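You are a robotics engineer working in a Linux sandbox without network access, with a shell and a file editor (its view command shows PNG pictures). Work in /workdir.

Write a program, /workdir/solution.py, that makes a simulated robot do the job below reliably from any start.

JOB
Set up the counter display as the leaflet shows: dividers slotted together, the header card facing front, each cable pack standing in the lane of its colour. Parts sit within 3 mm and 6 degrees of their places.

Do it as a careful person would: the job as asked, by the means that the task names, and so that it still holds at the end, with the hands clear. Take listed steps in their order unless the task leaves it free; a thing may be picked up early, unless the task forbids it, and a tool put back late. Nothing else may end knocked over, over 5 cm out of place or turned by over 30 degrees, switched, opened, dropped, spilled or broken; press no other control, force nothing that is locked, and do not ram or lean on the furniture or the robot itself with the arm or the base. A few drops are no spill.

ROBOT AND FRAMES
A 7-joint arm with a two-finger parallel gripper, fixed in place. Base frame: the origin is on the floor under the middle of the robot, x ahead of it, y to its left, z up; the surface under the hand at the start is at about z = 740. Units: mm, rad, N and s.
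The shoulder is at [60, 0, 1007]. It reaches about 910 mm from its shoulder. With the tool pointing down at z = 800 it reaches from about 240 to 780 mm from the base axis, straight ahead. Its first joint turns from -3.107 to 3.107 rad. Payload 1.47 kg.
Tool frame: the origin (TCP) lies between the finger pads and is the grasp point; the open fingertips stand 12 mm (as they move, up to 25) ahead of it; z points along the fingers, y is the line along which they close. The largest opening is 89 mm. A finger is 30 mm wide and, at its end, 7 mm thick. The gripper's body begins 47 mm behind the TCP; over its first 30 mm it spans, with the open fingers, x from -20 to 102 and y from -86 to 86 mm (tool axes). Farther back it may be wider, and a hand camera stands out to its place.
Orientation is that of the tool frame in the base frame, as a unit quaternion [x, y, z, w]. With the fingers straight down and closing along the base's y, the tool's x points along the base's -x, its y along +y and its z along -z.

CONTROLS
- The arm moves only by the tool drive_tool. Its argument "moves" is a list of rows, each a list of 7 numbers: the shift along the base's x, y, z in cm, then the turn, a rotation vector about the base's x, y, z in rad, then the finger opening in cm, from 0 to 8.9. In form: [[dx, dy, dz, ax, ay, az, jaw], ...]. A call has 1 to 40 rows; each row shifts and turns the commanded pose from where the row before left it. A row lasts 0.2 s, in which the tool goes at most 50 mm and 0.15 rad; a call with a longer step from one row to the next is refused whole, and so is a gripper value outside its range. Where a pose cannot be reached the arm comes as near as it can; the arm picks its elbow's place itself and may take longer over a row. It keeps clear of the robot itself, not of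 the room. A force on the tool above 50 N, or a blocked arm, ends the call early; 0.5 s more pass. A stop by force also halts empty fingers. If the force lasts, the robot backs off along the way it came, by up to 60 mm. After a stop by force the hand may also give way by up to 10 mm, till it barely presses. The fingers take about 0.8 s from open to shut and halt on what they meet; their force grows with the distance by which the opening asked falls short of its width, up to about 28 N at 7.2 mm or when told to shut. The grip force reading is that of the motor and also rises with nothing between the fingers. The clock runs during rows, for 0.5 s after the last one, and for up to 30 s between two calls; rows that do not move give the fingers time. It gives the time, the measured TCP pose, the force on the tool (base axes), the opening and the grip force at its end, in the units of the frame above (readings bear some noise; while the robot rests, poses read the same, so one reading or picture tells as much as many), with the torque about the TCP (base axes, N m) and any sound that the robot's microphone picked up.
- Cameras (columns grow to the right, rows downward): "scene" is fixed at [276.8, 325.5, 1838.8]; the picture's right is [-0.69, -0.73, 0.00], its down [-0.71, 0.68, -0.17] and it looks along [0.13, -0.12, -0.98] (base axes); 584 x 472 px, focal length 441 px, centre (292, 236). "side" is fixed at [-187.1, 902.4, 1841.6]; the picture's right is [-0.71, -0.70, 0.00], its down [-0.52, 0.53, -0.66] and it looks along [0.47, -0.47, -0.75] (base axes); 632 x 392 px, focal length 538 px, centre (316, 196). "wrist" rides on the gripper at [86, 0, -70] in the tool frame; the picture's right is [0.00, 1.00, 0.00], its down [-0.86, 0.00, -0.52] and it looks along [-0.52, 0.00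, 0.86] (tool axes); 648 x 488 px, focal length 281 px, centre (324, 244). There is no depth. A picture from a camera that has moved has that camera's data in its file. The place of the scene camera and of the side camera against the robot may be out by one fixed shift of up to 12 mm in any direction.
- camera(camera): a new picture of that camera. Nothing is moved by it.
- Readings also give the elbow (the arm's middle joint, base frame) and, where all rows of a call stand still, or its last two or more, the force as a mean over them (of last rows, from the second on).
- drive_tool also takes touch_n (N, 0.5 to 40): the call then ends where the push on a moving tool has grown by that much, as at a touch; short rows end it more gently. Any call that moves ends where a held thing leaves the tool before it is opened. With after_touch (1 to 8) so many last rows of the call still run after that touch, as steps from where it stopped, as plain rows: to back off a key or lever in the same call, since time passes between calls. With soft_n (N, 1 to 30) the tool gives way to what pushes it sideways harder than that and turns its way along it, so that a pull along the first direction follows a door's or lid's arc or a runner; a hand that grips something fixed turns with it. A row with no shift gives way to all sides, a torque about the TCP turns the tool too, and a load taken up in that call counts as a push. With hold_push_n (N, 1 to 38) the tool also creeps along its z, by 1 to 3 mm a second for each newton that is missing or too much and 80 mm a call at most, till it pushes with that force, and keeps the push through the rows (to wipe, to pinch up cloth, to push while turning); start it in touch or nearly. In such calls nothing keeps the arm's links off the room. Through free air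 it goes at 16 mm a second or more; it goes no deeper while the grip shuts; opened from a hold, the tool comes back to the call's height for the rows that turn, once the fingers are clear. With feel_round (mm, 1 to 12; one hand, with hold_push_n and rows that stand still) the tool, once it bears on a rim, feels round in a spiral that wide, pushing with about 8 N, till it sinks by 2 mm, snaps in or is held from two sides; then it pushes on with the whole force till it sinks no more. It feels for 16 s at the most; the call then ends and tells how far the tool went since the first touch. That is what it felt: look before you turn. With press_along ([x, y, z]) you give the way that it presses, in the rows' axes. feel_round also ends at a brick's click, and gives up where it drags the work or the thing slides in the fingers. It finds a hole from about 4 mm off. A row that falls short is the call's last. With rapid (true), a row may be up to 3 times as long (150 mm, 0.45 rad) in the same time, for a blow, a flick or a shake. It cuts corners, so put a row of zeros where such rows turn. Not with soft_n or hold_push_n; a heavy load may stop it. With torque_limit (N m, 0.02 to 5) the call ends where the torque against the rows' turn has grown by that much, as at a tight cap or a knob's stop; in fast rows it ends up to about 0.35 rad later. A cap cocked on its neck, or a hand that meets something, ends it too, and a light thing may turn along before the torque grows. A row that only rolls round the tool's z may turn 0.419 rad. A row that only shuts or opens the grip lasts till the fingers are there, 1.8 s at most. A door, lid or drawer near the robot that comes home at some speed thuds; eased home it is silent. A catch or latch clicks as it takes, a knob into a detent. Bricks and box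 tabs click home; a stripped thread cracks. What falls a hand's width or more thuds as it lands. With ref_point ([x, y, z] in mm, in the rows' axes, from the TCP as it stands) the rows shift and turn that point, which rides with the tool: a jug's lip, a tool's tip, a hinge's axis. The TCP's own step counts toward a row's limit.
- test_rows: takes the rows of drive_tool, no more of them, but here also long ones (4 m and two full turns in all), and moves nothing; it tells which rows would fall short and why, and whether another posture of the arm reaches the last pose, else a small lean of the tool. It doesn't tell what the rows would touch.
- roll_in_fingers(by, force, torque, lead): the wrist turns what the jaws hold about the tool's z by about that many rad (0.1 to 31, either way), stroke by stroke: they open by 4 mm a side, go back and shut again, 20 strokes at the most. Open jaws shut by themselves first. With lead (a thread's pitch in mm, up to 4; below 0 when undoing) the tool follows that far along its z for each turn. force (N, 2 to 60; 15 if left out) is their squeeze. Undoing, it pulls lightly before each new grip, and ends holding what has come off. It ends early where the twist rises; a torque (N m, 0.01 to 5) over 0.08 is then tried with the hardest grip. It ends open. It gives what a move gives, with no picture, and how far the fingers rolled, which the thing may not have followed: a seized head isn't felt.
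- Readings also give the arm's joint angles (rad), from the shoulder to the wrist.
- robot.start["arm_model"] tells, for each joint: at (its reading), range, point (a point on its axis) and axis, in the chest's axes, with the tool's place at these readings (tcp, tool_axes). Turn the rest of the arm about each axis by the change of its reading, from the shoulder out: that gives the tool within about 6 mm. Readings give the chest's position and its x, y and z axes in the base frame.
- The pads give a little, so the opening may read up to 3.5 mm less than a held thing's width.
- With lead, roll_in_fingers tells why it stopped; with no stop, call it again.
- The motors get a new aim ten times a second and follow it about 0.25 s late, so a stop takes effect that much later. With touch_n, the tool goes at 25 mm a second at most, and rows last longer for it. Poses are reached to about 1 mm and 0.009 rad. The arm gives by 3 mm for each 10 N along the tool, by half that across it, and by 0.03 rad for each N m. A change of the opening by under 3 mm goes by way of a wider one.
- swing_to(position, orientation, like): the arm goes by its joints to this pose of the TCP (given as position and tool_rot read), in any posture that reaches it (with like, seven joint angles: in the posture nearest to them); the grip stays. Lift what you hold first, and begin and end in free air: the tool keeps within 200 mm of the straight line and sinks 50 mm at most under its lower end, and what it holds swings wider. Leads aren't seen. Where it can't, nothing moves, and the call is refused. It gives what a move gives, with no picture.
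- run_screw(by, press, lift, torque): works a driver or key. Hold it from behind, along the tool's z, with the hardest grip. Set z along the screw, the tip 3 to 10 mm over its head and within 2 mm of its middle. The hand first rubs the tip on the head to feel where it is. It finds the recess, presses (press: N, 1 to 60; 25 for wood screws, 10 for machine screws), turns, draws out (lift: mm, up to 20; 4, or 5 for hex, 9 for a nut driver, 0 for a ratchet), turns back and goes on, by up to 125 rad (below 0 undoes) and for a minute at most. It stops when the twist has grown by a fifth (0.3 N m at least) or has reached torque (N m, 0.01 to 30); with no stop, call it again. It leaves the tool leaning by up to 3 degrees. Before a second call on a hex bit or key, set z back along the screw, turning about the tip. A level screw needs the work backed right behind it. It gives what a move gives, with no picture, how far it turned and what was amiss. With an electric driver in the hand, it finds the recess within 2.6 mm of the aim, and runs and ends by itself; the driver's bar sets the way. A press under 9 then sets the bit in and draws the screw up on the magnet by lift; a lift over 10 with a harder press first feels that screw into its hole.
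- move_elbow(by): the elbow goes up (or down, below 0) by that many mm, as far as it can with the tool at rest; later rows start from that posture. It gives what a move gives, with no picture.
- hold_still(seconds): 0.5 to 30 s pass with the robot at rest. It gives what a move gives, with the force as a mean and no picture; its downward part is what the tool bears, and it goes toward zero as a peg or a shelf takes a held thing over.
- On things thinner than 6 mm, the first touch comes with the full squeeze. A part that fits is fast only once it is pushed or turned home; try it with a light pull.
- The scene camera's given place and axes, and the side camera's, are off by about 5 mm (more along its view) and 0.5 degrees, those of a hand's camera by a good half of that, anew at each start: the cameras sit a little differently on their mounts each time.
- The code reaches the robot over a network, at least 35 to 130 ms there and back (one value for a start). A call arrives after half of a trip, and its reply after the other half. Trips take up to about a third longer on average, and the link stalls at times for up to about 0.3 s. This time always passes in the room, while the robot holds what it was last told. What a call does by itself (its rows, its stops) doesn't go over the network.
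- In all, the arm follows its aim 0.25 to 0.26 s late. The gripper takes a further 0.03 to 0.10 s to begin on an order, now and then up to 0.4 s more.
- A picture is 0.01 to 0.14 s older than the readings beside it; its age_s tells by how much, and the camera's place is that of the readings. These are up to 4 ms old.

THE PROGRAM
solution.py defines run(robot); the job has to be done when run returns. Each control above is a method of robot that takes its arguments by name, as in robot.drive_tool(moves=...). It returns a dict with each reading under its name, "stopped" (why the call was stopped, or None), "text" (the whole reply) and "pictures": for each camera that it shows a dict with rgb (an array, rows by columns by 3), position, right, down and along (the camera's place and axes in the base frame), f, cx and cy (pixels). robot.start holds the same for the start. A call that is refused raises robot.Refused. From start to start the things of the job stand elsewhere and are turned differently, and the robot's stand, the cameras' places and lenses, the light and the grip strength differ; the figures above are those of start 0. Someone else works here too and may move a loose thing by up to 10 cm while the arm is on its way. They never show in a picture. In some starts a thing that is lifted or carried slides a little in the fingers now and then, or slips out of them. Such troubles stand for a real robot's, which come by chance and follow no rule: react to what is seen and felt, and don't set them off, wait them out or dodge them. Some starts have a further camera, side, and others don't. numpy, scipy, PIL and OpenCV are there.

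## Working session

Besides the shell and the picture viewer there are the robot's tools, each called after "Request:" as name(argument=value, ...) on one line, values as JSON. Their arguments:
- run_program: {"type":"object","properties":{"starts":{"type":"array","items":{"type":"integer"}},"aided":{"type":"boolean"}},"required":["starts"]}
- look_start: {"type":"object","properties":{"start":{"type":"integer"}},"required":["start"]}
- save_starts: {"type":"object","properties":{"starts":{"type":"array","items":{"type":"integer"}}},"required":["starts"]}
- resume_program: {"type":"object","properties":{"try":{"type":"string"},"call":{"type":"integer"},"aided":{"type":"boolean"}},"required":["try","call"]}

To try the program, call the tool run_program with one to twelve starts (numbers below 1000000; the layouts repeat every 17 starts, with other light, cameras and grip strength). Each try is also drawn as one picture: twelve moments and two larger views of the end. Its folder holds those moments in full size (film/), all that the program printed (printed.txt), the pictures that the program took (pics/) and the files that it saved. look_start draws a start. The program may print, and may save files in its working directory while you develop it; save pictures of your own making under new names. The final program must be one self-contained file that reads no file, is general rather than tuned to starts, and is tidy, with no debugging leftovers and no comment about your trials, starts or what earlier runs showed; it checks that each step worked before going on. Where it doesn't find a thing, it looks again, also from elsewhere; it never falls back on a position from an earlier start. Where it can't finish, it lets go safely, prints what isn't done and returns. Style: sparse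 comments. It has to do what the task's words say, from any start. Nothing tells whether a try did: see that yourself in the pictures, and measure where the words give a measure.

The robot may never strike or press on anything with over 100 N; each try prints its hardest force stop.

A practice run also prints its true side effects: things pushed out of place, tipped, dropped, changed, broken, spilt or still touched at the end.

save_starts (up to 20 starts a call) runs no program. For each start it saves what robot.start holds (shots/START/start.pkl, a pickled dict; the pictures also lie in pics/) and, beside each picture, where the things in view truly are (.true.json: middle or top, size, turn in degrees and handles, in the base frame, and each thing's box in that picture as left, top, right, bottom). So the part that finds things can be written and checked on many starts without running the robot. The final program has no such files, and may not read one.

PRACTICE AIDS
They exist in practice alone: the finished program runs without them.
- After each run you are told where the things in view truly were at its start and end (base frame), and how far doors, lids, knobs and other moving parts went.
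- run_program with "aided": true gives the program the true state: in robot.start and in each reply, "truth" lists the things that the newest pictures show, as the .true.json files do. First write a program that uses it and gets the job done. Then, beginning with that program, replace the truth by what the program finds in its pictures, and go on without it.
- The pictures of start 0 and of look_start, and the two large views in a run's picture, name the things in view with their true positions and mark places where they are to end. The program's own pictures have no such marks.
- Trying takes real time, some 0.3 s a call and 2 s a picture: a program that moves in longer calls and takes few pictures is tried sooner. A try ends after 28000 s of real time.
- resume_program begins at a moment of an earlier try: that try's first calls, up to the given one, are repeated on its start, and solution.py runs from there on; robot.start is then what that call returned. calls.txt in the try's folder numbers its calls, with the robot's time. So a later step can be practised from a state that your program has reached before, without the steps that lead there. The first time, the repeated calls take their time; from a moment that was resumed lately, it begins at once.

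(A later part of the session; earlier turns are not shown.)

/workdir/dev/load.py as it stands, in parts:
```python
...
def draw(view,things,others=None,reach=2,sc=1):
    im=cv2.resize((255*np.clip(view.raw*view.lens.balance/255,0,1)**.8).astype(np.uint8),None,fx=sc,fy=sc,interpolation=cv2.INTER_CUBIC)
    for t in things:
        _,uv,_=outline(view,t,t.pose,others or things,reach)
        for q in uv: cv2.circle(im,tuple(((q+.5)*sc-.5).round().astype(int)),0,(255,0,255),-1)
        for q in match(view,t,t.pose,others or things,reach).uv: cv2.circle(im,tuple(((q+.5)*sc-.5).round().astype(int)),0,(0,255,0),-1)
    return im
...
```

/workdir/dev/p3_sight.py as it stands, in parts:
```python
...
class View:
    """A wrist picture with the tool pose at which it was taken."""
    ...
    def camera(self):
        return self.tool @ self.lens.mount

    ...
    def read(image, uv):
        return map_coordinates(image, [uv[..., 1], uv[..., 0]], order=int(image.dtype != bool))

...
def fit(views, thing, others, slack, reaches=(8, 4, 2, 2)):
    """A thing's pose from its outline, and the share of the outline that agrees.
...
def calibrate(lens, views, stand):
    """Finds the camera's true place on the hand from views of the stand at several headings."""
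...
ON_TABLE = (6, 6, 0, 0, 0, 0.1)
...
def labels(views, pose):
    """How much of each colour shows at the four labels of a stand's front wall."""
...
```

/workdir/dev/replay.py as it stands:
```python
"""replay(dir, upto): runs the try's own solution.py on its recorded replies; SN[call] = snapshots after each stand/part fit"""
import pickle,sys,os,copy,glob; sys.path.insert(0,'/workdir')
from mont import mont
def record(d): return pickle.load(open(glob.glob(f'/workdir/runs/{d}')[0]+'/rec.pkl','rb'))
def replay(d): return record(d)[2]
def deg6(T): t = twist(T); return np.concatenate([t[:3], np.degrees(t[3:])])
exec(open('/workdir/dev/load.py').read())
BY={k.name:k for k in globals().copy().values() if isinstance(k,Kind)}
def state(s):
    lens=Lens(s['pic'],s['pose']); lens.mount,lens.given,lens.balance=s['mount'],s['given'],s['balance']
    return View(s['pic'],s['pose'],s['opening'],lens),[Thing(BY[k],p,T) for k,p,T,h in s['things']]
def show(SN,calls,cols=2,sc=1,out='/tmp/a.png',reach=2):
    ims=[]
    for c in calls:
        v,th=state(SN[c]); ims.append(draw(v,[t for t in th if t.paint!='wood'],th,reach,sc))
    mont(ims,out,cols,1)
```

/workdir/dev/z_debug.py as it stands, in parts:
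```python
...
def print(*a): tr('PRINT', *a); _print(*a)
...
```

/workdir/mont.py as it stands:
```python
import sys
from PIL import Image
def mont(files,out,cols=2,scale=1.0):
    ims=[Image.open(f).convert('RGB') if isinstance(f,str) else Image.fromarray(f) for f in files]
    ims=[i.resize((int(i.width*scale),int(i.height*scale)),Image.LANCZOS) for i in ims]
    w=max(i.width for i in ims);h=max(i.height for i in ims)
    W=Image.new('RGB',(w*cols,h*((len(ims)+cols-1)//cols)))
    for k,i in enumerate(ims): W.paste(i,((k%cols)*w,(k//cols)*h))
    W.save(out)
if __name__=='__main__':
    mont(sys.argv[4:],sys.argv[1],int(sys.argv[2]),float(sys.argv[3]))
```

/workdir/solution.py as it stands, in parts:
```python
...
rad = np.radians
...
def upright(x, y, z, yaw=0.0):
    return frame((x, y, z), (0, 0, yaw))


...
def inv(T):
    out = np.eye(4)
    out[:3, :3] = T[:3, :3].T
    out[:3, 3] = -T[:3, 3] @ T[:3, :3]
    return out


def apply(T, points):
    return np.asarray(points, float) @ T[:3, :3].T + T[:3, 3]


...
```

Request:
run_program(starts=[34,37,23,28,43,44,46,49], aided=true)

```text
start 34: the program ran to its end; ended at 454 s after 293 calls; force stops 0; side effects: none; picture: runs/012_start34/film.png
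truly, at the start (base frame, mm): display stand middle [491.0, 270.0, 769.0], turned -85.0 degrees; long divider middle [510.0, 580.0, 770.0], turned -90.0 degrees; short divider middle [460.0, 640.0, 770.0], turned -90.0 degrees; short divider middle [460.0, 520.0, 770.0], turned -90.0 degrees; short divider middle [560.0, 580.0, 770.0], turned -90.0 degrees; header card middle [579.0, 0.0, 831.0], turned -90.0 degrees; red cable pack middle [317.0, 21.0, 791.0], turned -164.0 degrees; red cable pack middle [353.0, -83.0, 791.0], turned -96.0 degrees; yellow cable pack middle [404.0, 91.0, 791.0], turned -85.0 degrees; yellow cable pack middle [511.0, -161.0, 791.0], turned -63.0 degrees; blue cable pack middle [429.0, -54.0, 791.0], turned -71.0 degrees; blue cable pack middle [330.0, 174.0, 791.0], turned -80.0 degrees; orange cable pack middle [511.0, 29.0, 791.0], turned -105.0 degrees; orange cable pack middle [283.0, 93.0, 791.0], turned -98.0 degrees
truly, at the end (base frame, mm): display stand middle [496.0, 265.0, 769.0], turned -84.0 degrees; long divider middle [491.0, 265.0, 770.0], turned -84.0 degrees; short divider middle [491.0, 264.0, 770.0], turned -174.0 degrees; short divider middle [498.0, 205.0, 770.0], turned -174.0 degrees; short divider middle [485.0, 324.0, 770.0], turned -174.0 degrees; header card middle [579.0, 0.0, 831.0], turned -90.0 degrees; red cable pack middle [317.0, 21.0, 791.0], turned -164.0 degrees; red cable pack middle [353.0, -83.0, 791.0], turned -96.0 degrees; yellow cable pack middle [404.0, 91.0, 791.0], turned -85.0 degrees; yellow cable pack middle [511.0, -161.0, 791.0], turned -63.0 degrees; blue cable pack middle [429.0, -54.0, 791.0], turned -71.0 degrees; blue cable pack middle [330.0, 174.0, 791.0], turned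 -80.0 degrees; orange cable pack middle [511.0, 29.0, 791.0], turned -105.0 degrees; orange cable pack middle [283.0, 93.0, 791.0], turned -98.0 degrees
Trying again: the stand is not where it was.
Trying again: the short divider was not gripped.
Trying again: the stand is not where it was.
Trying again: the short divider is not where it was.
Trying again: the hand met something on its way to the short divider.
Stopped: a step would not work.
Not done: short divider at -60 mm; short divider at 60 mm; header card; red pack, back row; yellow pack, back row; blue pack, back row; orange pack, back row; red pack, front row; yellow pack, front row; blue pack, front row; orange pack, front row.

start 37: the program ran to its end; ended at 63 s after 44 calls; force stops 0; side effects: none; picture: runs/012_start37/film.png
truly, at the start (base frame, mm): display stand middle [220.0, 467.0, 769.0], turned -47.0 degrees; long divider middle [57.0, 735.0, 770.0], turned -45.0 degrees; short divider middle [-21.0, 742.0, 770.0], turned -45.0 degrees; short divider middle [64.0, 658.0, 770.0], turned -45.0 degrees; short divider middle [92.0, 771.0, 770.0], turned -45.0 degrees; header card middle [515.0, 374.0, 831.0], turned -45.0 degrees; red cable pack middle [389.0, 274.0, 791.0], turned -42.0 degrees; red cable pack middle [317.0, 184.0, 791.0], turned -54.0 degrees; yellow cable pack middle [224.0, 290.0, 791.0], turned -50.0 degrees; yellow cable pack middle [458.0, 121.0, 791.0], turned -47.0 degrees; blue cable pack middle [399.0, 67.0, 791.0], turned -27.0 degrees; blue cable pack middle [396.0, 401.0, 791.0], turned -56.0 degrees; orange cable pack middle [467.0, 255.0, 791.0], turned -58.0 degrees; orange cable pack middle [343.0, 235.0, 791.0], turned -56.0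 degrees
truly, at the end (base frame, mm): display stand middle [220.0, 467.0, 769.0], turned -47.0 degrees; long divider middle [57.0, 735.0, 770.0], turned -45.0 degrees; short divider middle [-21.0, 742.0, 770.0], turned -45.0 degrees; short divider middle [64.0, 658.0, 770.0], turned -45.0 degrees; short divider middle [92.0, 771.0, 770.0], turned -45.0 degrees; header card middle [515.0, 374.0, 831.0], turned -45.0 degrees; red cable pack middle [389.0, 274.0, 791.0], turned -42.0 degrees; red cable pack middle [317.0, 184.0, 791.0], turned -54.0 degrees; yellow cable pack middle [224.0, 290.0, 791.0], turned -50.0 degrees; yellow cable pack middle [458.0, 121.0, 791.0], turned -47.0 degrees; blue cable pack middle [399.0, 67.0, 791.0], turned -27.0 degrees; blue cable pack middle [396.0, 401.0, 791.0], turned -56.0 degrees; orange cable pack middle [467.0, 255.0, 791.0], turned -58.0 degrees; orange cable pack middle [343.0, 235.0, 791.0], turned -56.0 degrees
Stopped: a swing was refused (it found no way there; nothing moved).
Not done: long divider; short divider at 0 mm; short divider at -60 mm; short divider at 60 mm; header card; red pack, back row; yellow pack, back row; blue pack, back row; orange pack, back row; red pack, front row; yellow pack, front row; blue pack, front row; orange pack, front row.

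start 23: the program ran to its end; ended at 52 s after 38 calls; force stops 0; side effects: none; picture: runs/012_start23/film.png
truly, at the start (base frame, mm): display stand middle [314.0, 501.0, 769.0], turned -27.0 degrees; long divider middle [163.0, 771.0, 770.0], turned -45.0 degrees; short divider middle [85.0, 778.0, 770.0], turned -45.0 degrees; short divider middle [170.0, 693.0, 770.0], turned -45.0 degrees; short divider middle [198.0, 806.0, 770.0], turned -45.0 degrees; header card middle [622.0, 409.0, 831.0], turned -45.0 degrees; red cable pack middle [431.0, 346.0, 791.0], turned -55.0 degrees; red cable pack middle [510.0, 278.0, 791.0], turned -29.0 degrees; yellow cable pack middle [293.0, 339.0, 791.0], turned -39.0 degrees; yellow cable pack middle [583.0, 239.0, 791.0], turned -38.0 degrees; blue cable pack middle [575.0, 148.0, 791.0], turned -133.0 degrees; blue cable pack middle [525.0, 415.0, 791.0], turned -72.0 degrees; orange cable pack middle [595.0, 308.0, 791.0], turned -40.0 degrees; orange cable pack middle [422.0, 251.0, 791.0], turned -26.0 degrees
truly, at the end (base frame, mm): display stand middle [314.0, 501.0, 769.0], turned -27.0 degrees; long divider middle [163.0, 771.0, 770.0], turned -45.0 degrees; short divider middle [85.0, 778.0, 770.0], turned -45.0 degrees; short divider middle [170.0, 693.0, 770.0], turned -45.0 degrees; short divider middle [198.0, 806.0, 770.0], turned -45.0 degrees; header card middle [622.0, 409.0, 831.0], turned -45.0 degrees; red cable pack middle [431.0, 346.0, 791.0], turned -55.0 degrees; red cable pack middle [510.0, 278.0, 791.0], turned -29.0 degrees; yellow cable pack middle [293.0, 339.0, 791.0], turned -39.0 degrees; yellow cable pack middle [583.0, 239.0, 791.0], turned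 -38.0 degrees; blue cable pack middle [575.0, 148.0, 791.0], turned -133.0 degrees; blue cable pack middle [525.0, 415.0, 791.0], turned -72.0 degrees; orange cable pack middle [595.0, 308.0, 791.0], turned -40.0 degrees; orange cable pack middle [422.0, 251.0, 791.0], turned -26.0 degrees
Stopped: a swing was refused (it found no way there; nothing moved).
Not done: everything.

start 28: the program ran to its end; ended at 65 s after 45 calls; force stops 0; side effects: none; picture: runs/012_start28/film.png
truly, at the start (base frame, mm): display stand middle [542.0, 288.0, 769.0], turned -118.0 degrees; long divider middle [610.0, 580.0, 770.0], turned -90.0 degrees; short divider middle [560.0, 640.0, 770.0], turned -90.0 degrees; short divider middle [560.0, 520.0, 770.0], turned -90.0 degrees; short divider middle [660.0, 580.0, 770.0], turned -90.0 degrees; header card middle [679.0, 0.0, 831.0], turned -90.0 degrees; red cable pack middle [554.0, 36.0, 791.0], turned -101.0 degrees; red cable pack middle [483.0, -54.0, 791.0], turned -83.0 degrees; yellow cable pack middle [472.0, 103.0, 791.0], turned -77.0 degrees; yellow cable pack middle [554.0, -108.0, 791.0], turned -96.0 degrees; blue cable pack middle [456.0, -122.0, 791.0], turned -73.0 degrees; blue cable pack middle [558.0, 99.0, 791.0], turned 6.0 degrees; orange cable pack middle [620.0, 39.0, 791.0], turned -85.0 degrees; orange cable pack middle [497.0, 21.0, 791.0], turned -76.0 degrees
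truly, at the end (base frame, mm): display stand middle [542.0, 288.0, 769.0], turned -118.0 degrees; long divider middle [610.0, 580.0, 770.0], turned -90.0 degrees; short divider middle [560.0, 640.0, 770.0], turned -90.0 degrees; short divider middle [560.0, 520.0, 770.0], turned -90.0 degrees; short divider middle [660.0, 580.0, 770.0], turned -90.0 degrees; header card middle [679.0, 0.0, 831.0], turned -90.0 degrees; red cable pack middle [554.0, 36.0, 791.0], turned -101.0 degrees; red cable pack middle [483.0, -54.0, 791.0], turned -83.0 degrees; yellow cable pack middle [472.0, 103.0, 791.0], turned -77.0 degrees; yellow cable pack middle [554.0, -108.0, 791.0], turned -96.0 degrees; blue cable pack middle [456.0, -122.0, 791.0], turned -73.0 degrees; blue cable pack middle [558.0, 99.0, 791.0], turned 6.0 degrees; orange cable pack middle [620.0, 39.0, 791.0], turned -85.0 degrees; orange cable pack middle [497.0, 21.0, 791.0], turned -76.0 degrees
Stopped: a swing was refused (it found no way there; nothing moved).
Not done: long divider; short divider at 0 mm; short divider at -60 mm; short divider at 60 mm; header card; red pack, back row; yellow pack, back row; blue pack, back row; orange pack, back row; red pack, front row; yellow pack, front row; blue pack, front row; orange pack, front row.

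start 43: the program ran to its end; ended at 332 s after 204 calls; force stops 0; side effects: none; picture: runs/012_start43/film.png
truly, at the start (base frame, mm): display stand middle [503.0, 93.0, 769.0], turned -46.0 degrees; long divider middle [510.0, 380.0, 770.0], turned -90.0 degrees; short divider middle [460.0, 440.0, 770.0], turned -90.0 degrees; short divider middle [460.0, 320.0, 770.0], turned -90.0 degrees; short divider middle [560.0, 380.0, 770.0], turned -90.0 degrees; header card middle [579.0, -200.0, 831.0], turned -90.0 degrees; red cable pack middle [485.0, -165.0, 791.0], turned 7.0 degrees; red cable pack middle [380.0, -159.0, 791.0], turned -80.0 degrees; yellow cable pack middle [418.0, -79.0, 791.0], turned -57.0 degrees; yellow cable pack middle [526.0, -345.0, 791.0], turned -77.0 degrees; blue cable pack middle [283.0, -230.0, 791.0], turned 100.0 degrees; blue cable pack middle [519.0, -79.0, 791.0], turned 125.0 degrees; orange cable pack middle [515.0, -262.0, 791.0], turned -91.0 degrees; orange cable pack middle [304.0, -107.0, 791.0], turned -70.0 degrees
truly, at the end (base frame, mm): display stand middle [511.0, 94.0, 769.0], turned -45.0 degrees; long divider middle [507.0, 91.0, 770.0], turned 135.0 degrees; short divider middle [550.0, 49.0, 770.0], turned -135.0 degrees; short divider middle [508.0, 91.0, 770.0], turned -135.0 degrees; short divider middle [466.0, 134.0, 770.0], turned -135.0 degrees; header card middle [579.0, -200.0, 831.0], turned -90.0 degrees; red cable pack middle [485.0, -165.0, 791.0], turned 7.0 degrees; red cable pack middle [380.0, -159.0, 791.0], turned -80.0 degrees; yellow cable pack middle [418.0, -79.0, 791.0], turned -57.0 degrees; yellow cable pack middle [526.0, -345.0, 791.0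], turned -77.0 degrees; blue cable pack middle [283.0, -230.0, 791.0], turned 100.0 degrees; blue cable pack middle [519.0, -79.0, 791.0], turned 125.0 degrees; orange cable pack middle [515.0, -262.0, 791.0], turned -91.0 degrees; leaflet middle [810.0, 217.0, 873.0], turned -71.0 degrees
Trying again: the short divider was not gripped.
Stopped: the arm did not get there (stopped in row 5: the held thing left the tool; the commanded pose is now the measured one).
Not done: short divider at 60 mm; header card; red pack, back row; yellow pack, back row; blue pack, back row; orange pack, back row; red pack, front row; yellow pack, front row; blue pack, front row; orange pack, front row.

start 44: the program ran to its end; ended at 267 s after 201 calls; force stops 0; side effects: none; picture: runs/012_start44/film.png
truly, at the start (base frame, mm): display stand middle [310.0, 370.0, 769.0], turned -145.0 degrees; long divider middle [127.0, 665.0, 770.0], turned -45.0 degrees; short divider middle [50.0, 672.0, 770.0], turned -45.0 degrees; short divider middle [134.0, 587.0, 770.0], turned -45.0 degrees; short divider middle [163.0, 700.0, 770.0], turned -45.0 degrees; header card middle [586.0, 303.0, 831.0], turned -45.0 degrees; red cable pack middle [500.0, 279.0, 791.0], turned -43.0 degrees; red cable pack middle [420.0, 73.0, 791.0], turned -73.0 degrees; yellow cable pack middle [355.0, 227.0, 791.0], turned -74.0 degrees; yellow cable pack middle [575.0, 111.0, 791.0], turned -54.0 degrees; blue cable pack middle [542.0, 31.0, 791.0], turned -139.0 degrees; blue cable pack middle [410.0, 284.0, 791.0], turned -28.0 degrees; orange cable pack middle [550.0, 196.0, 791.0], turned -96.0 degrees; orange cable pack middle [437.0, 191.0, 791.0], turned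 -38.0 degrees
truly, at the end (base frame, mm): display stand middle [311.0, 370.0, 769.0], turned -145.0 degrees; long divider middle [309.0, 374.0, 770.0], turned -145.0 degrees; short divider middle [50.0, 672.0, 770.0], turned -45.0 degrees; short divider middle [134.0, 587.0, 770.0], turned -45.0 degrees; short divider middle [163.0, 700.0, 770.0], turned -45.0 degrees; header card middle [586.0, 303.0, 831.0], turned -45.0 degrees; red cable pack middle [500.0, 279.0, 791.0], turned -43.0 degrees; red cable pack middle [420.0, 73.0, 791.0], turned -73.0 degrees; yellow cable pack middle [355.0, 227.0, 791.0], turned -74.0 degrees; yellow cable pack middle [575.0, 111.0, 791.0], turned -54.0 degrees; blue cable pack middle [542.0, 31.0, 791.0], turned -139.0 degrees; blue cable pack middle [410.0, 284.0, 791.0], turned -28.0 degrees; orange cable pack middle [550.0, 196.0, 791.0], turned -96.0 degrees; orange cable pack middle [437.0, 191.0, 791.0], turned -38.0 degrees; leaflet middle [411.0, 706.0, 873.0], turned -57.0 degrees
Trying again: the long divider is not where it was.
Trying again: the long divider is not where it was.
Trying again: the long divider is not where it was.
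Trying again: the long divider is not where it was.
Trying again: the long divider is not where it was.
Stopped: a step would not work.
Not done: long divider; short divider at 0 mm; short divider at -60 mm; short divider at 60 mm; header card; red pack, back row; yellow pack, back row; blue pack, back row; orange pack, back row; red pack, front row; yellow pack, front row; blue pack, front row; orange pack, front row.

start 46: the program ran to its end; ended at 60 s after 45 calls; force stops 0; side effects: none; picture: runs/012_start46/film.png
truly, at the start (base frame, mm): display stand middle [219.0, 534.0, 769.0], turned -143.0 degrees; long divider middle [127.0, 735.0, 770.0], turned -45.0 degrees; short divider middle [50.0, 742.0, 770.0], turned -45.0 degrees; short divider middle [134.0, 658.0, 770.0], turned -45.0 degrees; short divider middle [163.0, 771.0, 770.0], turned -45.0 degrees; header card middle [586.0, 374.0, 831.0], turned -45.0 degrees; red cable pack middle [330.0, 272.0, 791.0], turned -24.0 degrees; red cable pack middle [432.0, 275.0, 791.0], turned -40.0 degrees; yellow cable pack middle [353.0, 424.0, 791.0], turned -23.0 degrees; yellow cable pack middle [546.0, 118.0, 791.0], turned -47.0 degrees; blue cable pack middle [455.0, 119.0, 791.0], turned -31.0 degrees; blue cable pack middle [417.0, 357.0, 791.0], turned -28.0 degrees; orange cable pack middle [539.0, 254.0, 791.0], turned -18.0 degrees; orange cable pack middle [365.0, 194.0, 791.0], turned -50.0 degrees
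truly, at the end (base frame, mm): display stand middle [219.0, 534.0, 769.0], turned -143.0 degrees; long divider middle [127.0, 735.0, 770.0], turned -45.0 degrees; short divider middle [50.0, 742.0, 770.0], turned -45.0 degrees; short divider middle [134.0, 658.0, 770.0], turned -45.0 degrees; short divider middle [163.0, 771.0, 770.0], turned -45.0 degrees; header card middle [586.0, 374.0, 831.0], turned -45.0 degrees; red cable pack middle [330.0, 272.0, 791.0], turned -24.0 degrees; red cable pack middle [432.0, 275.0, 791.0], turned -40.0 degrees; yellow cable pack middle [353.0, 424.0, 791.0], turned -23.0 degrees; yellow cable pack middle [546.0, 118.0, 791.0], turned -47.0 degrees; blue cable pack middle [455.0, 119.0, 791.0], turned -31.0 degrees; blue cable pack middle [417.0, 357.0, 791.0], turned -28.0 degrees; orange cable pack middle [539.0, 254.0, 791.0], turned -18.0 degrees; orange cable pack middle [365.0, 194.0, 791.0], turned -50.0 degrees
Stopped: a swing was refused (it found no way there; nothing moved).
Not done: long divider; short divider at 0 mm; short divider at -60 mm; short divider at 60 mm; header card; red pack, back row; yellow pack, back row; blue pack, back row; orange pack, back row; red pack, front row; yellow pack, front row; blue pack, front row; orange pack, front row.

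start 49: the program ran to its end; ended at 335 s after 212 calls; force stops 0; side effects: none; picture: runs/012_start49/film.png
truly, at the start (base frame, mm): display stand middle [275.0, 475.0, 769.0], turned -75.0 degrees; long divider middle [127.0, 735.0, 770.0], turned -45.0 degrees; short divider middle [50.0, 742.0, 770.0], turned -45.0 degrees; short divider middle [134.0, 658.0, 770.0], turned -45.0 degrees; short divider middle [163.0, 771.0, 770.0], turned -45.0 degrees; header card middle [586.0, 374.0, 831.0], turned -45.0 degrees; red cable pack middle [467.0, 267.0, 791.0], turned -36.0 degrees; red cable pack middle [430.0, 159.0, 791.0], turned -36.0 degrees; yellow cable pack middle [371.0, 299.0, 791.0], turned -39.0 degrees; yellow cable pack middle [554.0, 242.0, 791.0], turned -102.0 degrees; blue cable pack middle [533.0, 85.0, 791.0], turned -62.0 degrees; blue cable pack middle [400.0, 354.0, 791.0], turned -44.0 degrees; orange cable pack middle [507.0, 358.0, 791.0], turned 140.0 degrees; orange cable pack middle [359.0, 190.0, 791.0], turned -49.0 degrees
truly, at the end (base frame, mm): display stand middle [279.0, 476.0, 769.0], turned -78.0 degrees; long divider middle [274.0, 475.0, 770.0], turned -78.0 degrees; short divider middle [274.0, 475.0, 770.0], turned -168.0 degrees; short divider middle [288.0, 416.0, 770.0], turned -168.0 degrees; short divider middle [262.0, 534.0, 770.0], turned -168.0 degrees; header card middle [586.0, 374.0, 831.0], turned -45.0 degrees; red cable pack middle [467.0, 267.0, 791.0], turned -36.0 degrees; red cable pack middle [430.0, 159.0, 791.0], turned -36.0 degrees; yellow cable pack middle [371.0, 299.0, 791.0], turned -39.0 degrees; yellow cable pack middle [554.0, 242.0, 791.0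], turned -102.0 degrees; blue cable pack middle [533.0, 85.0, 791.0], turned -62.0 degrees; blue cable pack middle [400.0, 354.0, 791.0], turned -44.0 degrees; orange cable pack middle [507.0, 358.0, 791.0], turned 140.0 degrees; orange cable pack middle [359.0, 190.0, 791.0], turned -49.0 degrees; leaflet middle [432.0, 793.0, 873.0], turned -52.0 degrees
Trying again: the short divider was not gripped.
Stopped: the arm did not get there (stopped in row 3: the held thing left the tool; the commanded pose is now the measured one).
Not done: short divider at -60 mm; header card; red pack, back row; yellow pack, back row; blue pack, back row; orange pack, back row; red pack, front row; yellow pack, front row; blue pack, front row; orange pack, front row.
```

```bash
cd /workdir; for s in 37 23 28 46; do python - <<E
import pickle,numpy as np
st,L,SN=pickle.load(open('runs/012_start$s/rec.pkl','rb'))
k=L[-1][1]; j=[r for n,_,r in L if isinstance(r,dict) and 'joint angles' in r][-1]
print($s,j['position'],j['joint angles'],'->',np.round(k['position']),np.round(k['like'],2))
E
done; python -c "
import pickle;print(pickle.load(open('/workdir/shots/0/start.pkl','rb'))['arm_model']['range'])"; sed -n '10,200p' runs/012_start49/trace.txt | cut -c1-120 | grep -v "stop: in row"; grep -E "fit|INSP" runs/012_start44/trace.txt | head -12
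```

```text
37 [354.7, -135.9, 1086.1] [-0.387, -1.148, -0.037, 2.819, -0.066, 0.738, 0.049] -> [ 270. -248. 1086.] [-0.77 -1.15 -0.08  2.81 -0.15  0.74  0.11]
23 [-79.6, 47.3, 1076.3] [2.616, -1.164, 0.08, 2.508, 0.075, 1.792, -2.11] -> [-161.  122. 1079.] [ 2.64 -0.77  0.    2.36 -0.    1.56 -0.57]
28 [351.4, -137.5, 1087.4] [-0.517, -1.159, 0.058, 2.815, 0.112, 0.756, -0.089] -> [ 266. -248. 1087.] [-0.96 -1.16  0.06  2.82  0.13  0.76 -0.1 ]
46 [354.8, -138.6, 1085.8] [-0.447, -1.14, 0.003, 2.815, 0.016, 0.735, -0.016] -> [ 269. -250. 1086.] [-0.97 -1.15  0.07  2.82  0.13  0.74 -0.1 ]
[[-3.05433, 3.05433], [-2.02458, 2.05949], [-3.05433, 3.05433], [-0.05236, 3.15905], [-3.05433, 3.05433], [-1.65806, 3.10669], [-3.05433, 3.05433]]
45 PLAN long divider [127. 735.] tilt 20 16 True
49   fit long divider 0.94 [ 0.1 -1.  -0.1 -0.1  0.  -0.2]
51   trim [ 0.8  0.4 -0.3  0.1  0.1  0.1]
56   fit long divider 0.80 [ 0.  -0.2  0.   0.   0.   0.2]
56   fit stand 0.93 [-0.9 -0.4 -0.  -0.   0.   0.2]
58   fit long divider 0.84 [-0.   0.   0.  -0.   0.  -0.1]
58   fit stand 0.96 [ 0.2  0.7  0.   0.  -0.  -0.3]
63   trim [ 0.3  0.1 -0.3 -0.1  0.  -0.1]
79   down [-0.1 -0.2 -0.1  0.4 -0.   0.1] [ 0.1 -0.1  0.4] [ 0.  1. -3.]
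80   seated [ 0.1  0.5  0.1  0.4 -0.   0.1] w 2.80
91   fit stand 0.80 [ 0.4 -0.3 -0.  -0.   0.  -0. ]
91   fit long divider 0.94 [ 0.7 -0.2 -1.5  0.  -0.3  0.1]
91 INSPECT long divider True [-0.7  0.2 -1.5] [1.6 0.4]
91 PLAN short divider at 60 mm [134. 658.] tilt 10 16 True
95   fit short divider 0.97 [ 0.5 -0.5 -0.1 -0.2 -0.   0.6]
98   trim [-0.1  0.2 -0.3 -0.2  0.2 -0. ]
103   fit short divider 0.75 [-0.  -0.4  0.   0.  -0.   0.1]
103   fit stand 0.89 [ 0.7 -1.5  0.   0.  -0.  -0.2]
105   fit short divider 0.92 [-0.   0.   0.   0.  -0.   0.1]
105   fit stand 0.68 [-0.1  1.6  0.   0.  -0.   0.2]
109   trim [ 0.1  0.4  1.1 -0.1  0.1  0.1]
121   down [-0.2 -0.1  0.5  0.1  0.1  0. ] [-0.3  0.3 -1. ] [-2. -1. -1.]
122   seated [ 0.   0.2 22.6  0.1  0.1  0. ] w 2.80
125 PLAN short divider at 0 mm [ 49. 742.] tilt 20 16 True
128   fit short divider 0.96 [ 0.7 -0.7 -0.1 -0.3 -0.  -1.2]
131   trim [ 0.6  0.1 -0.8 -0.3 -0.2 -0.1]
136   fit short divider 0.84 [ 0.  -0.3 -0.   0.  -0.   0.1]
136   fit stand 0.73 [ 0.7 -1.6  0.   0.  -0.  -0.1]
138   fit short divider 0.90 [ 0. -0.  0.  0.  0.  0.]
138   fit stand 0.62 [-0.8  1.7  0.  -0.   0.  -0. ]
142   trim [-0.1  0.3 -1.5 -0.   0.   0.3]
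154   down [-0.4 -0.  -0.1  0.   0.  -0.2] [-0.2  0.4  0.1] [-1.  2.  1.]
155   seated [ 0.1 -0.5 23.  -0.1  0.2 -0.2] w 2.80
158 PLAN short divider at -60 mm [162. 770.] tilt 35 16 True
161   fit short divider 0.97 [ 1.2 -2.1 -0.1 -0.2 -0.   0.2]
164   trim [-0.1 -0.2  0.  -0.1  0.1  0. ]
169   fit short divider 0.62 [ 0.  -0.1  0.   0.   0.  -0. ]
169   fit stand 0.74 [-0.2 -1.5  0.   0.   0.  -0.4]
171   fit short divider 0.75 [ 0.  -0.3  0.  -0.   0.   0.4]
171   fit stand 0.62 [-0.5  2.3  0.  -0.  -0.   0.2]
176   trim [ 0.1 -0.6  0.2 -0.1  0.1  0.3]
188   down [-0.7 -0.  -0.  -0.1 -0.   0. ] [-0.1  0.2  0.2] [-2. -1.  1.]
189   seated [-0.3 -0.4 28.  -0.  -0.1  0.1] w 3.00
200   fit stand 0.80 [-0.5 -2.3  0.   0.   0.  -0.3]
200   fit short divider 0.95 [ 0.3  0.2 -1.   0.4 -0.5  0.1]
200   fit short divider 0.97 [-0.1 -6.4 -0.5 -6.8 -0.4  0.2]
200   fit short divider 0.93 [ 1.  -0.7 -0.6 -1.  -0.4 -0.3]
200 INSPECT short divider at 0 mm True [ 0.3  0.2 -1. ] [1.  0.7]
200 INSPECT short divider at -60 mm False [-0.1 -6.4 -0.5] [3.4 6.8]
200 INSPECT short divider at 60 mm True [ 1.  -0.7 -0.6] [1.1 1.1]
200 PLAN short divider at -60 mm [256. 529.] tilt 10 16 False
205   fit short divider 0.75 [-0.3  0.3 -0.1  0.1  0.  -0. ]
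209   trim [ 0.7  0.6 -0.6  0.1 -0.3  0.1]
210 PRINT Trying again: the short divider was not gripped.
212 PRINT Stopped: the arm did not get there (stopped in row 3: the held thing left the tool; the commanded pose is now 
212 PRINT Not done: short divider at -60 mm; header card; red pack, back row; yellow pack, back row; blue pack, back row
212 time 437.18 82.80
49   fit long divider 0.46 [-0.3 -0.6 -0.2 -0.2 -0.   0. ]
56   fit long divider 0.08 [-0.   0.   0.   0.  -0.   0.1]
56   fit stand 0.95 [ 0.2 -0.  -0.   0.   0.  -0. ]
58   fit long divider 0.16 [ 0.  -0.  -0.  -0.  -0.   0.1]
58   fit stand 0.96 [-0.8 -0.1  0.   0.   0.   0. ]
74   fit long divider 0.16 [ 0.  -0.1  0.   0.  -0.   0.1]
74   fit stand 0.96 [-0.8  0.3 -0.  -0.   0.  -0. ]
94   fit long divider 0.11 [ 0.  -0.  -0.   0.   0.   0.1]
94   fit stand 0.96 [-0.5 -0.   0.   0.   0.   0.1]
109   fit long divider 0.14 [ 0.  0.  0. -0.  0.  0.]
109   fit stand 0.96 [ 0.4 -0.2  0.  -0.  -0.   0.1]
128   fit long divider 0.16 [-0.  -0.   0.   0.  -0.   0.1]
```

```bash
cd /workdir && head -4 runs/012_start23/trace.txt | cut -c1-200; cat > /tmp/v2.py <<'E'
exec(open('/workdir/dev/replay.py').read())
ims=[]
for d,c,(x,y) in (('012_start49',196,(160,60)),('012_start49',200,(160,60)),('012_start44',49,(160,0)),('012_start44',58,(160,0))):
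    SN=replay(d); v,th=state(SN[c]); im=draw(v,[t for t in th if t.paint!='wood'],th,2,2); ims.append(im[2*y:2*(y+250),2*x:2*(x+320)])
    print(d,c,v.lens.balance,[(t['centre'],t['tilt']) for t in SN[c]['truth'] if 'short' in t['name'] or 'stand' in t['name']])
mont(ims,'/tmp/a.png',2,1)
E
python /tmp/v2.py
```

```text
16 search stand dark [(0.89, 317, 498), (0.52, -82, 125), (0.49, 923, 134)]
38 REFUSED it found no way there; nothing moved
38 PRINT Stopped: a swing was refused (it found no way there; nothing moved).
38 PRINT Not done: everything.Traceback (most recent call last):
  File "/tmp/v2.py", line 4, in <module>
    SN=replay(d); v,th=state(SN[c]); im=draw(v,[t for t in th if t.paint!='wood'],th,2,2); ims.append(im[2*y:2*(y+250),2*x:2*(x+320)])
                             ~~^^^
KeyError: 196
```

View /tmp/a.png

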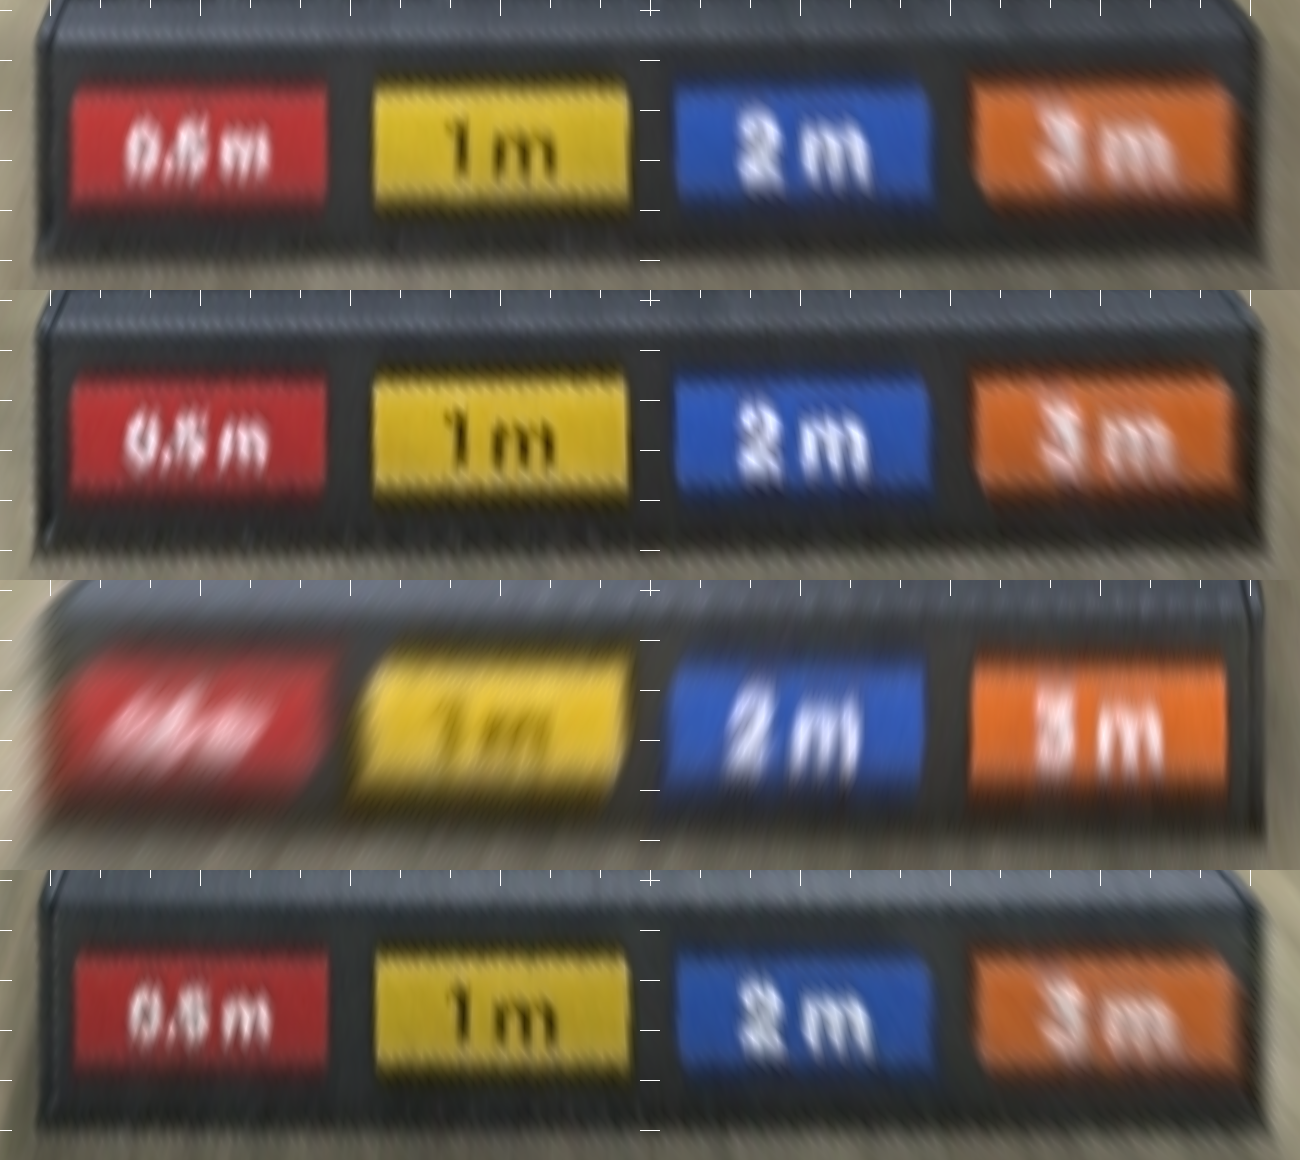

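```bash
cd /workdir && cat >> dev/replay.py <<'E'
def near(SN,c): return max(k for k in SN if k<=c)
def crops(items,cols=2,out='/tmp/a.png',size=(320,250),sc=2):
    """items: (dir, call, (x,y))"""
    ims=[]; last=None
    for d,c,(x,y) in items:
        if d!=last: SN=replay(d); last=d
        v,th=state(SN[near(SN,c)]); im=draw(v,[t for t in th if t.paint!='wood'],th,2,sc); ims.append(im[int(sc*y):int(sc*(y+size[1])),int(sc*x):int(sc*(x+size[0]))])
    mont(ims,out,cols,1)
E
cat > /tmp/v2.py <<'E'
exec(open('/workdir/dev/replay.py').read())
crops((('012_start49',199,(160,60)),('012_start49',200,(160,60)),('012_start44',49,(160,0)),('012_start44',58,(160,0))))
SN=replay('012_start49')
for c in SN:
    if c>150: print(c,[(t['centre'],t['yaw'],t['tilt']) for t in SN[c]['truth'] if ('short' in t['name'] or 'stand' in t['name'])])
print(replay('012_start44')[49]['balance'])
SN=replay('012_start23'); K=list(SN); V=[state(SN[k])[0] for k in K[7:11]]
for t in (0,180): print(labels(V,upright(314,501,740,rad(-27+t))))
E
rm /tmp/a.png; python /tmp/v2.py
```

```text
161 [([275.0, 475.0, 769.0], -76.0, 0), ([270.0, 474.0, 770.0], -166.0, 0), ([286.0, 416.0, 770.0], -166.0, 0), ([163.0, 771.0, 770.0], -45.0, 0)]
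169 [([275.0, 475.0, 769.0], -76.0, 0), ([270.0, 474.0, 770.0], -166.0, 0), ([286.0, 416.0, 770.0], -166.0, 0), ([255.0, 531.0, 1050.0], -165.0, 0)]
171 [([275.0, 475.0, 769.0], -76.0, 0), ([270.0, 474.0, 770.0], -166.0, 0), ([286.0, 416.0, 770.0], -166.0, 0), ([255.0, 533.0, 841.0], -166.0, 0)]
195 [([274.0, 476.0, 769.0], -76.0, 0), ([270.0, 474.0, 770.0], -166.0, 0), ([285.0, 416.0, 770.0], -166.0, 0), ([256.0, 532.0, 770.0], -166.0, 0)]
200 [([274.0, 476.0, 769.0], -76.0, 0), ([270.0, 474.0, 770.0], -166.0, 0), ([285.0, 416.0, 770.0], -166.0, 0), ([256.0, 532.0, 770.0], -166.0, 0)]
205 [([274.0, 476.0, 769.0], -76.0, 0), ([270.0, 474.0, 770.0], -166.0, 0), ([285.0, 416.0, 770.0], -166.0, 0), ([256.0, 532.0, 770.0], -166.0, 0)]
[1.35 1.48 1.73]
[[0.25 0.   0.   0.2 ]
 [0.   1.13 0.   0.  ]
 [0.   0.   0.27 0.  ]
 [0.   0.   0.   0.65]]
[[0. 0. 0. 0.]
 [0. 0. 0. 0.]
 [0. 0. 0. 0.]
 [0. 0. 0. 0.]]
```

View /tmp/a.png

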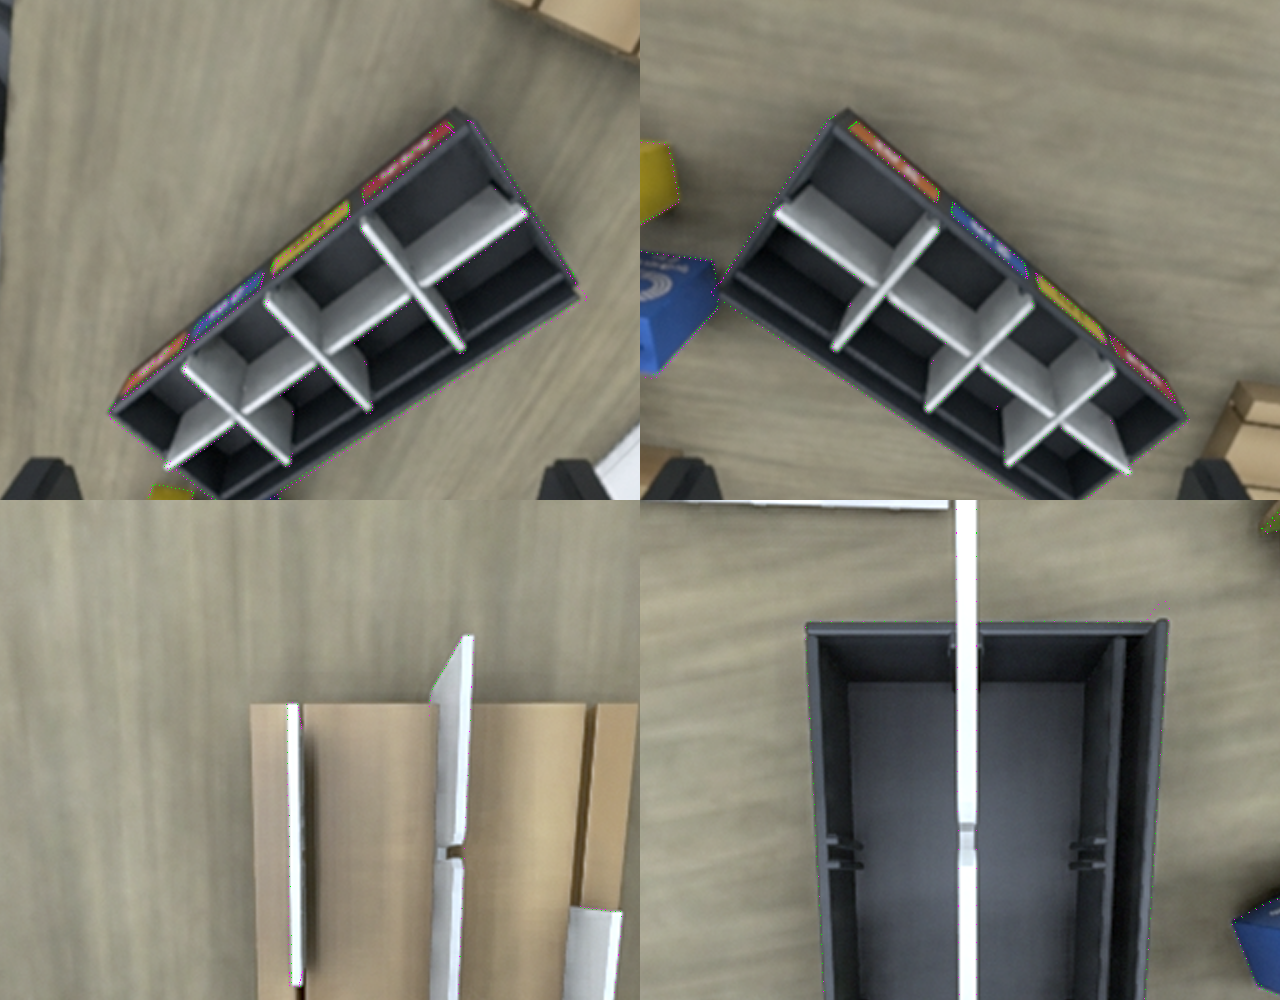

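```bash
cd /workdir && cat > /tmp/v4.py <<'E'
exec(open('/workdir/dev/replay.py').read())
for d in ('012_start49','012_start43','012_start34'):
    SN=replay(d); K=list(SN)
    k0=K[17]; v,th=state(SN[k0]); lens=v.lens; st=th[0]; P0=st.pose.copy(); st.riders=th[1:5]; M0=lens.mount.copy()
    mk=lambda c:View(SN[c]['pic'],SN[c]['pose'],SN[c]['opening'],lens)
    hov=[c for c in K if any(t[3] and 'short' in t[0] for t in SN[c]['things'])][:6]
    def rep(tag):
        out=f'{tag} {lens.mount[:3,3]} {deg6(inv(lens.given)@lens.mount)[3:]} st {deg6(inv(P0)@st.pose)[:3]}\n     '
        for c in hov:
            v=mk(c); o=state(SN[c])[1]; pose,sh=fit([v],st,[st]+st.riders+o[5:],ON_TABLE); out+=f' cam{apply(inv(st.pose),v.camera[:3,3])[1:].round()} {deg6(inv(P0)@pose)[:2].round(1)}'
        print(out)
    rep(d)
    calibrate(lens,[mk(c) for c in K[:11]+hov[:2]],st); rep(' +hover')
    calibrate(lens,[mk(c) for c in K[7:11]],st); rep(' close only')
    calibrate(lens,[mk(c) for c in K[7:11]+hov[:2]],st); rep(' close+hover')
E
python /tmp/v4.py
```

```text
012_start49 [ 84.44   3.39 -67.13] [-0.24  0.17 -0.23] st [0. 0. 0.]
      cam[ 65. 418.] [ 0.3 -0.3] cam[ 64. 213.] [0.2 1.6] cam[ 49. 428.] [ 0.7 -0.5] cam[ 48. 227.] [0.2 0.4] cam[ 21. 443.] [-0.6  0.7] cam[ 22. 234.] [-0.6  1.2]
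 +hover [ 84.03   2.66 -67.3 ] [-0.19  0.28 -0.23] st [ 0.02  0.05 -0.1 ]
      cam[ 64. 418.] [ 0.4 -0.5] cam[ 63. 214.] [-0.1  1.3] cam[ 48. 428.] [ 0.7 -0.7] cam[ 47. 227.] [0.  0.1] cam[ 19. 443.] [-0.6  0.6] cam[ 21. 234.] [-0.8  0.8]
 close only [ 85.51   4.18 -66.49] [-0.52  0.04 -0.09] st [-0.2  -0.16  0.1 ]
      cam[ 66. 418.] [ 0.4 -0.8] cam[ 66. 213.] [0.4 2. ] cam[ 50. 427.] [ 0.6 -1.2] cam[ 49. 227.] [0.3 0.8] cam[ 21. 443.] [-1.  -0.1] cam[ 23. 234.] [-0.5  1.4]
 close+hover [ 84.35   2.76 -67.56] [-0.27  0.28 -0.34] st [-0.06 -0.09  0.3 ]
      cam[ 64. 418.] [ 0.3 -0.9] cam[ 64. 214.] [-0.   1.1] cam[ 48. 428.] [ 0.8 -1. ] cam[ 47. 227.] [0.1 0. ] cam[ 20. 443.] [-0.4  0.2] cam[ 21. 233.] [-0.6  0.8]
012_start43 [ 84.68   0.8  -65.01] [-0.24  0.01 -0.24] st [0. 0. 0.]
      cam[ 66. 414.] [0.8 0.8] cam[ 65. 211.] [1.  0.5] cam[ 65. 416.] [ 1.5 -0.2] cam[ 65. 213.] [1.8 0.4] cam[ 65. 416.] [ 0.8 -0.4] cam[ 65. 213.] [ 1.3 -0. ]
 +hover [ 84.7    0.57 -65.27] [-0.27  0.03 -0.24] st [0.25 0.02 0.28]
      cam[ 66. 414.] [0.7 0.6] cam[ 65. 211.] [0.9 0.4] cam[ 65. 416.] [ 1.5 -0.5] cam[ 65. 213.] [1.6 0.2] cam[ 65. 416.] [ 0.8 -0.6] cam[ 65. 213.] [ 1.1 -0.1]
 close only [ 85.52   1.57 -65.39] [-0.4  -0.13 -0.19] st [ 0.   -0.03  0.53]
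      cam[ 67. 414.] [0.6 0.5] cam[ 66. 211.] [1.1 0.7] cam[ 66. 416.] [ 1.4 -0.6] cam[ 66. 213.] [1.8 0.5] cam[ 65. 416.] [ 0.7 -0.8] cam[ 66. 213.] [1.6 0.1]
 close+hover [ 85.44   0.45 -65.65] [-0.4   0.04 -0.45] st [0.2  0.07 0.84]
      cam[ 67. 414.] [0.4 0.1] cam[ 66. 211.] [0.7 0.3] cam[ 65. 415.] [ 1.1 -0.7] cam[ 66. 212.] [1.5 0.4] cam[ 65. 416.] [ 0.5 -0.6] cam[ 66. 213.] [1.  0.3]
012_start34 [ 85.26  -1.44 -65.07] [-0.22  0.35  0.06] st [0. 0. 0.]
      cam[ 67. 414.] [-3.  1.] cam[ 68. 211.] [-3.4  2.7] cam[ 52. 426.] [-2.5  1.3] cam[ 54. 223.] [-3.   2.3] cam[ 43. 430.] [-2.4  1.8] cam[ 42. 226.] [-3.2  2.8]
 +hover [ 84.51  -0.62 -65.68] [-0.12  0.33  0.05] st [-0.59  0.52  0.23]
      cam[ 66. 414.] [-2.3  0.7] cam[ 66. 211.] [-2.5  2.1] cam[ 51. 426.] [-1.8  1.3] cam[ 53. 223.] [-2.4  1.7] cam[ 41. 430.] [-1.7  1.5] cam[ 40. 226.] [-2.4  2.2]
 close only [ 84.83  -0.4  -66.25] [-0.1   0.18  0.19] st [-0.03 -0.11  0.41]
      cam[ 67. 414.] [-3.   1.2] cam[ 67. 211.] [-2.7  2.3] cam[ 52. 426.] [-2.6  1.6] cam[ 54. 224.] [-2.9  1.8] cam[ 42. 430.] [-2.6  1.6] cam[ 41. 226.] [-2.9  2.2]
 close+hover [ 84.19   0.57 -66.9 ] [-0.08  0.12  0.32] st [-0.76  0.43  1.05]
      cam[ 67. 414.] [-2.2  0.8] cam[ 66. 211.] [-1.9  1.9] cam[ 51. 426.] [-2.   0.9] cam[ 53. 224.] [-2.2  1.2] cam[ 41. 430.] [-2.1  0.8] cam[ 40. 226.] [-2.1  1.3]
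```

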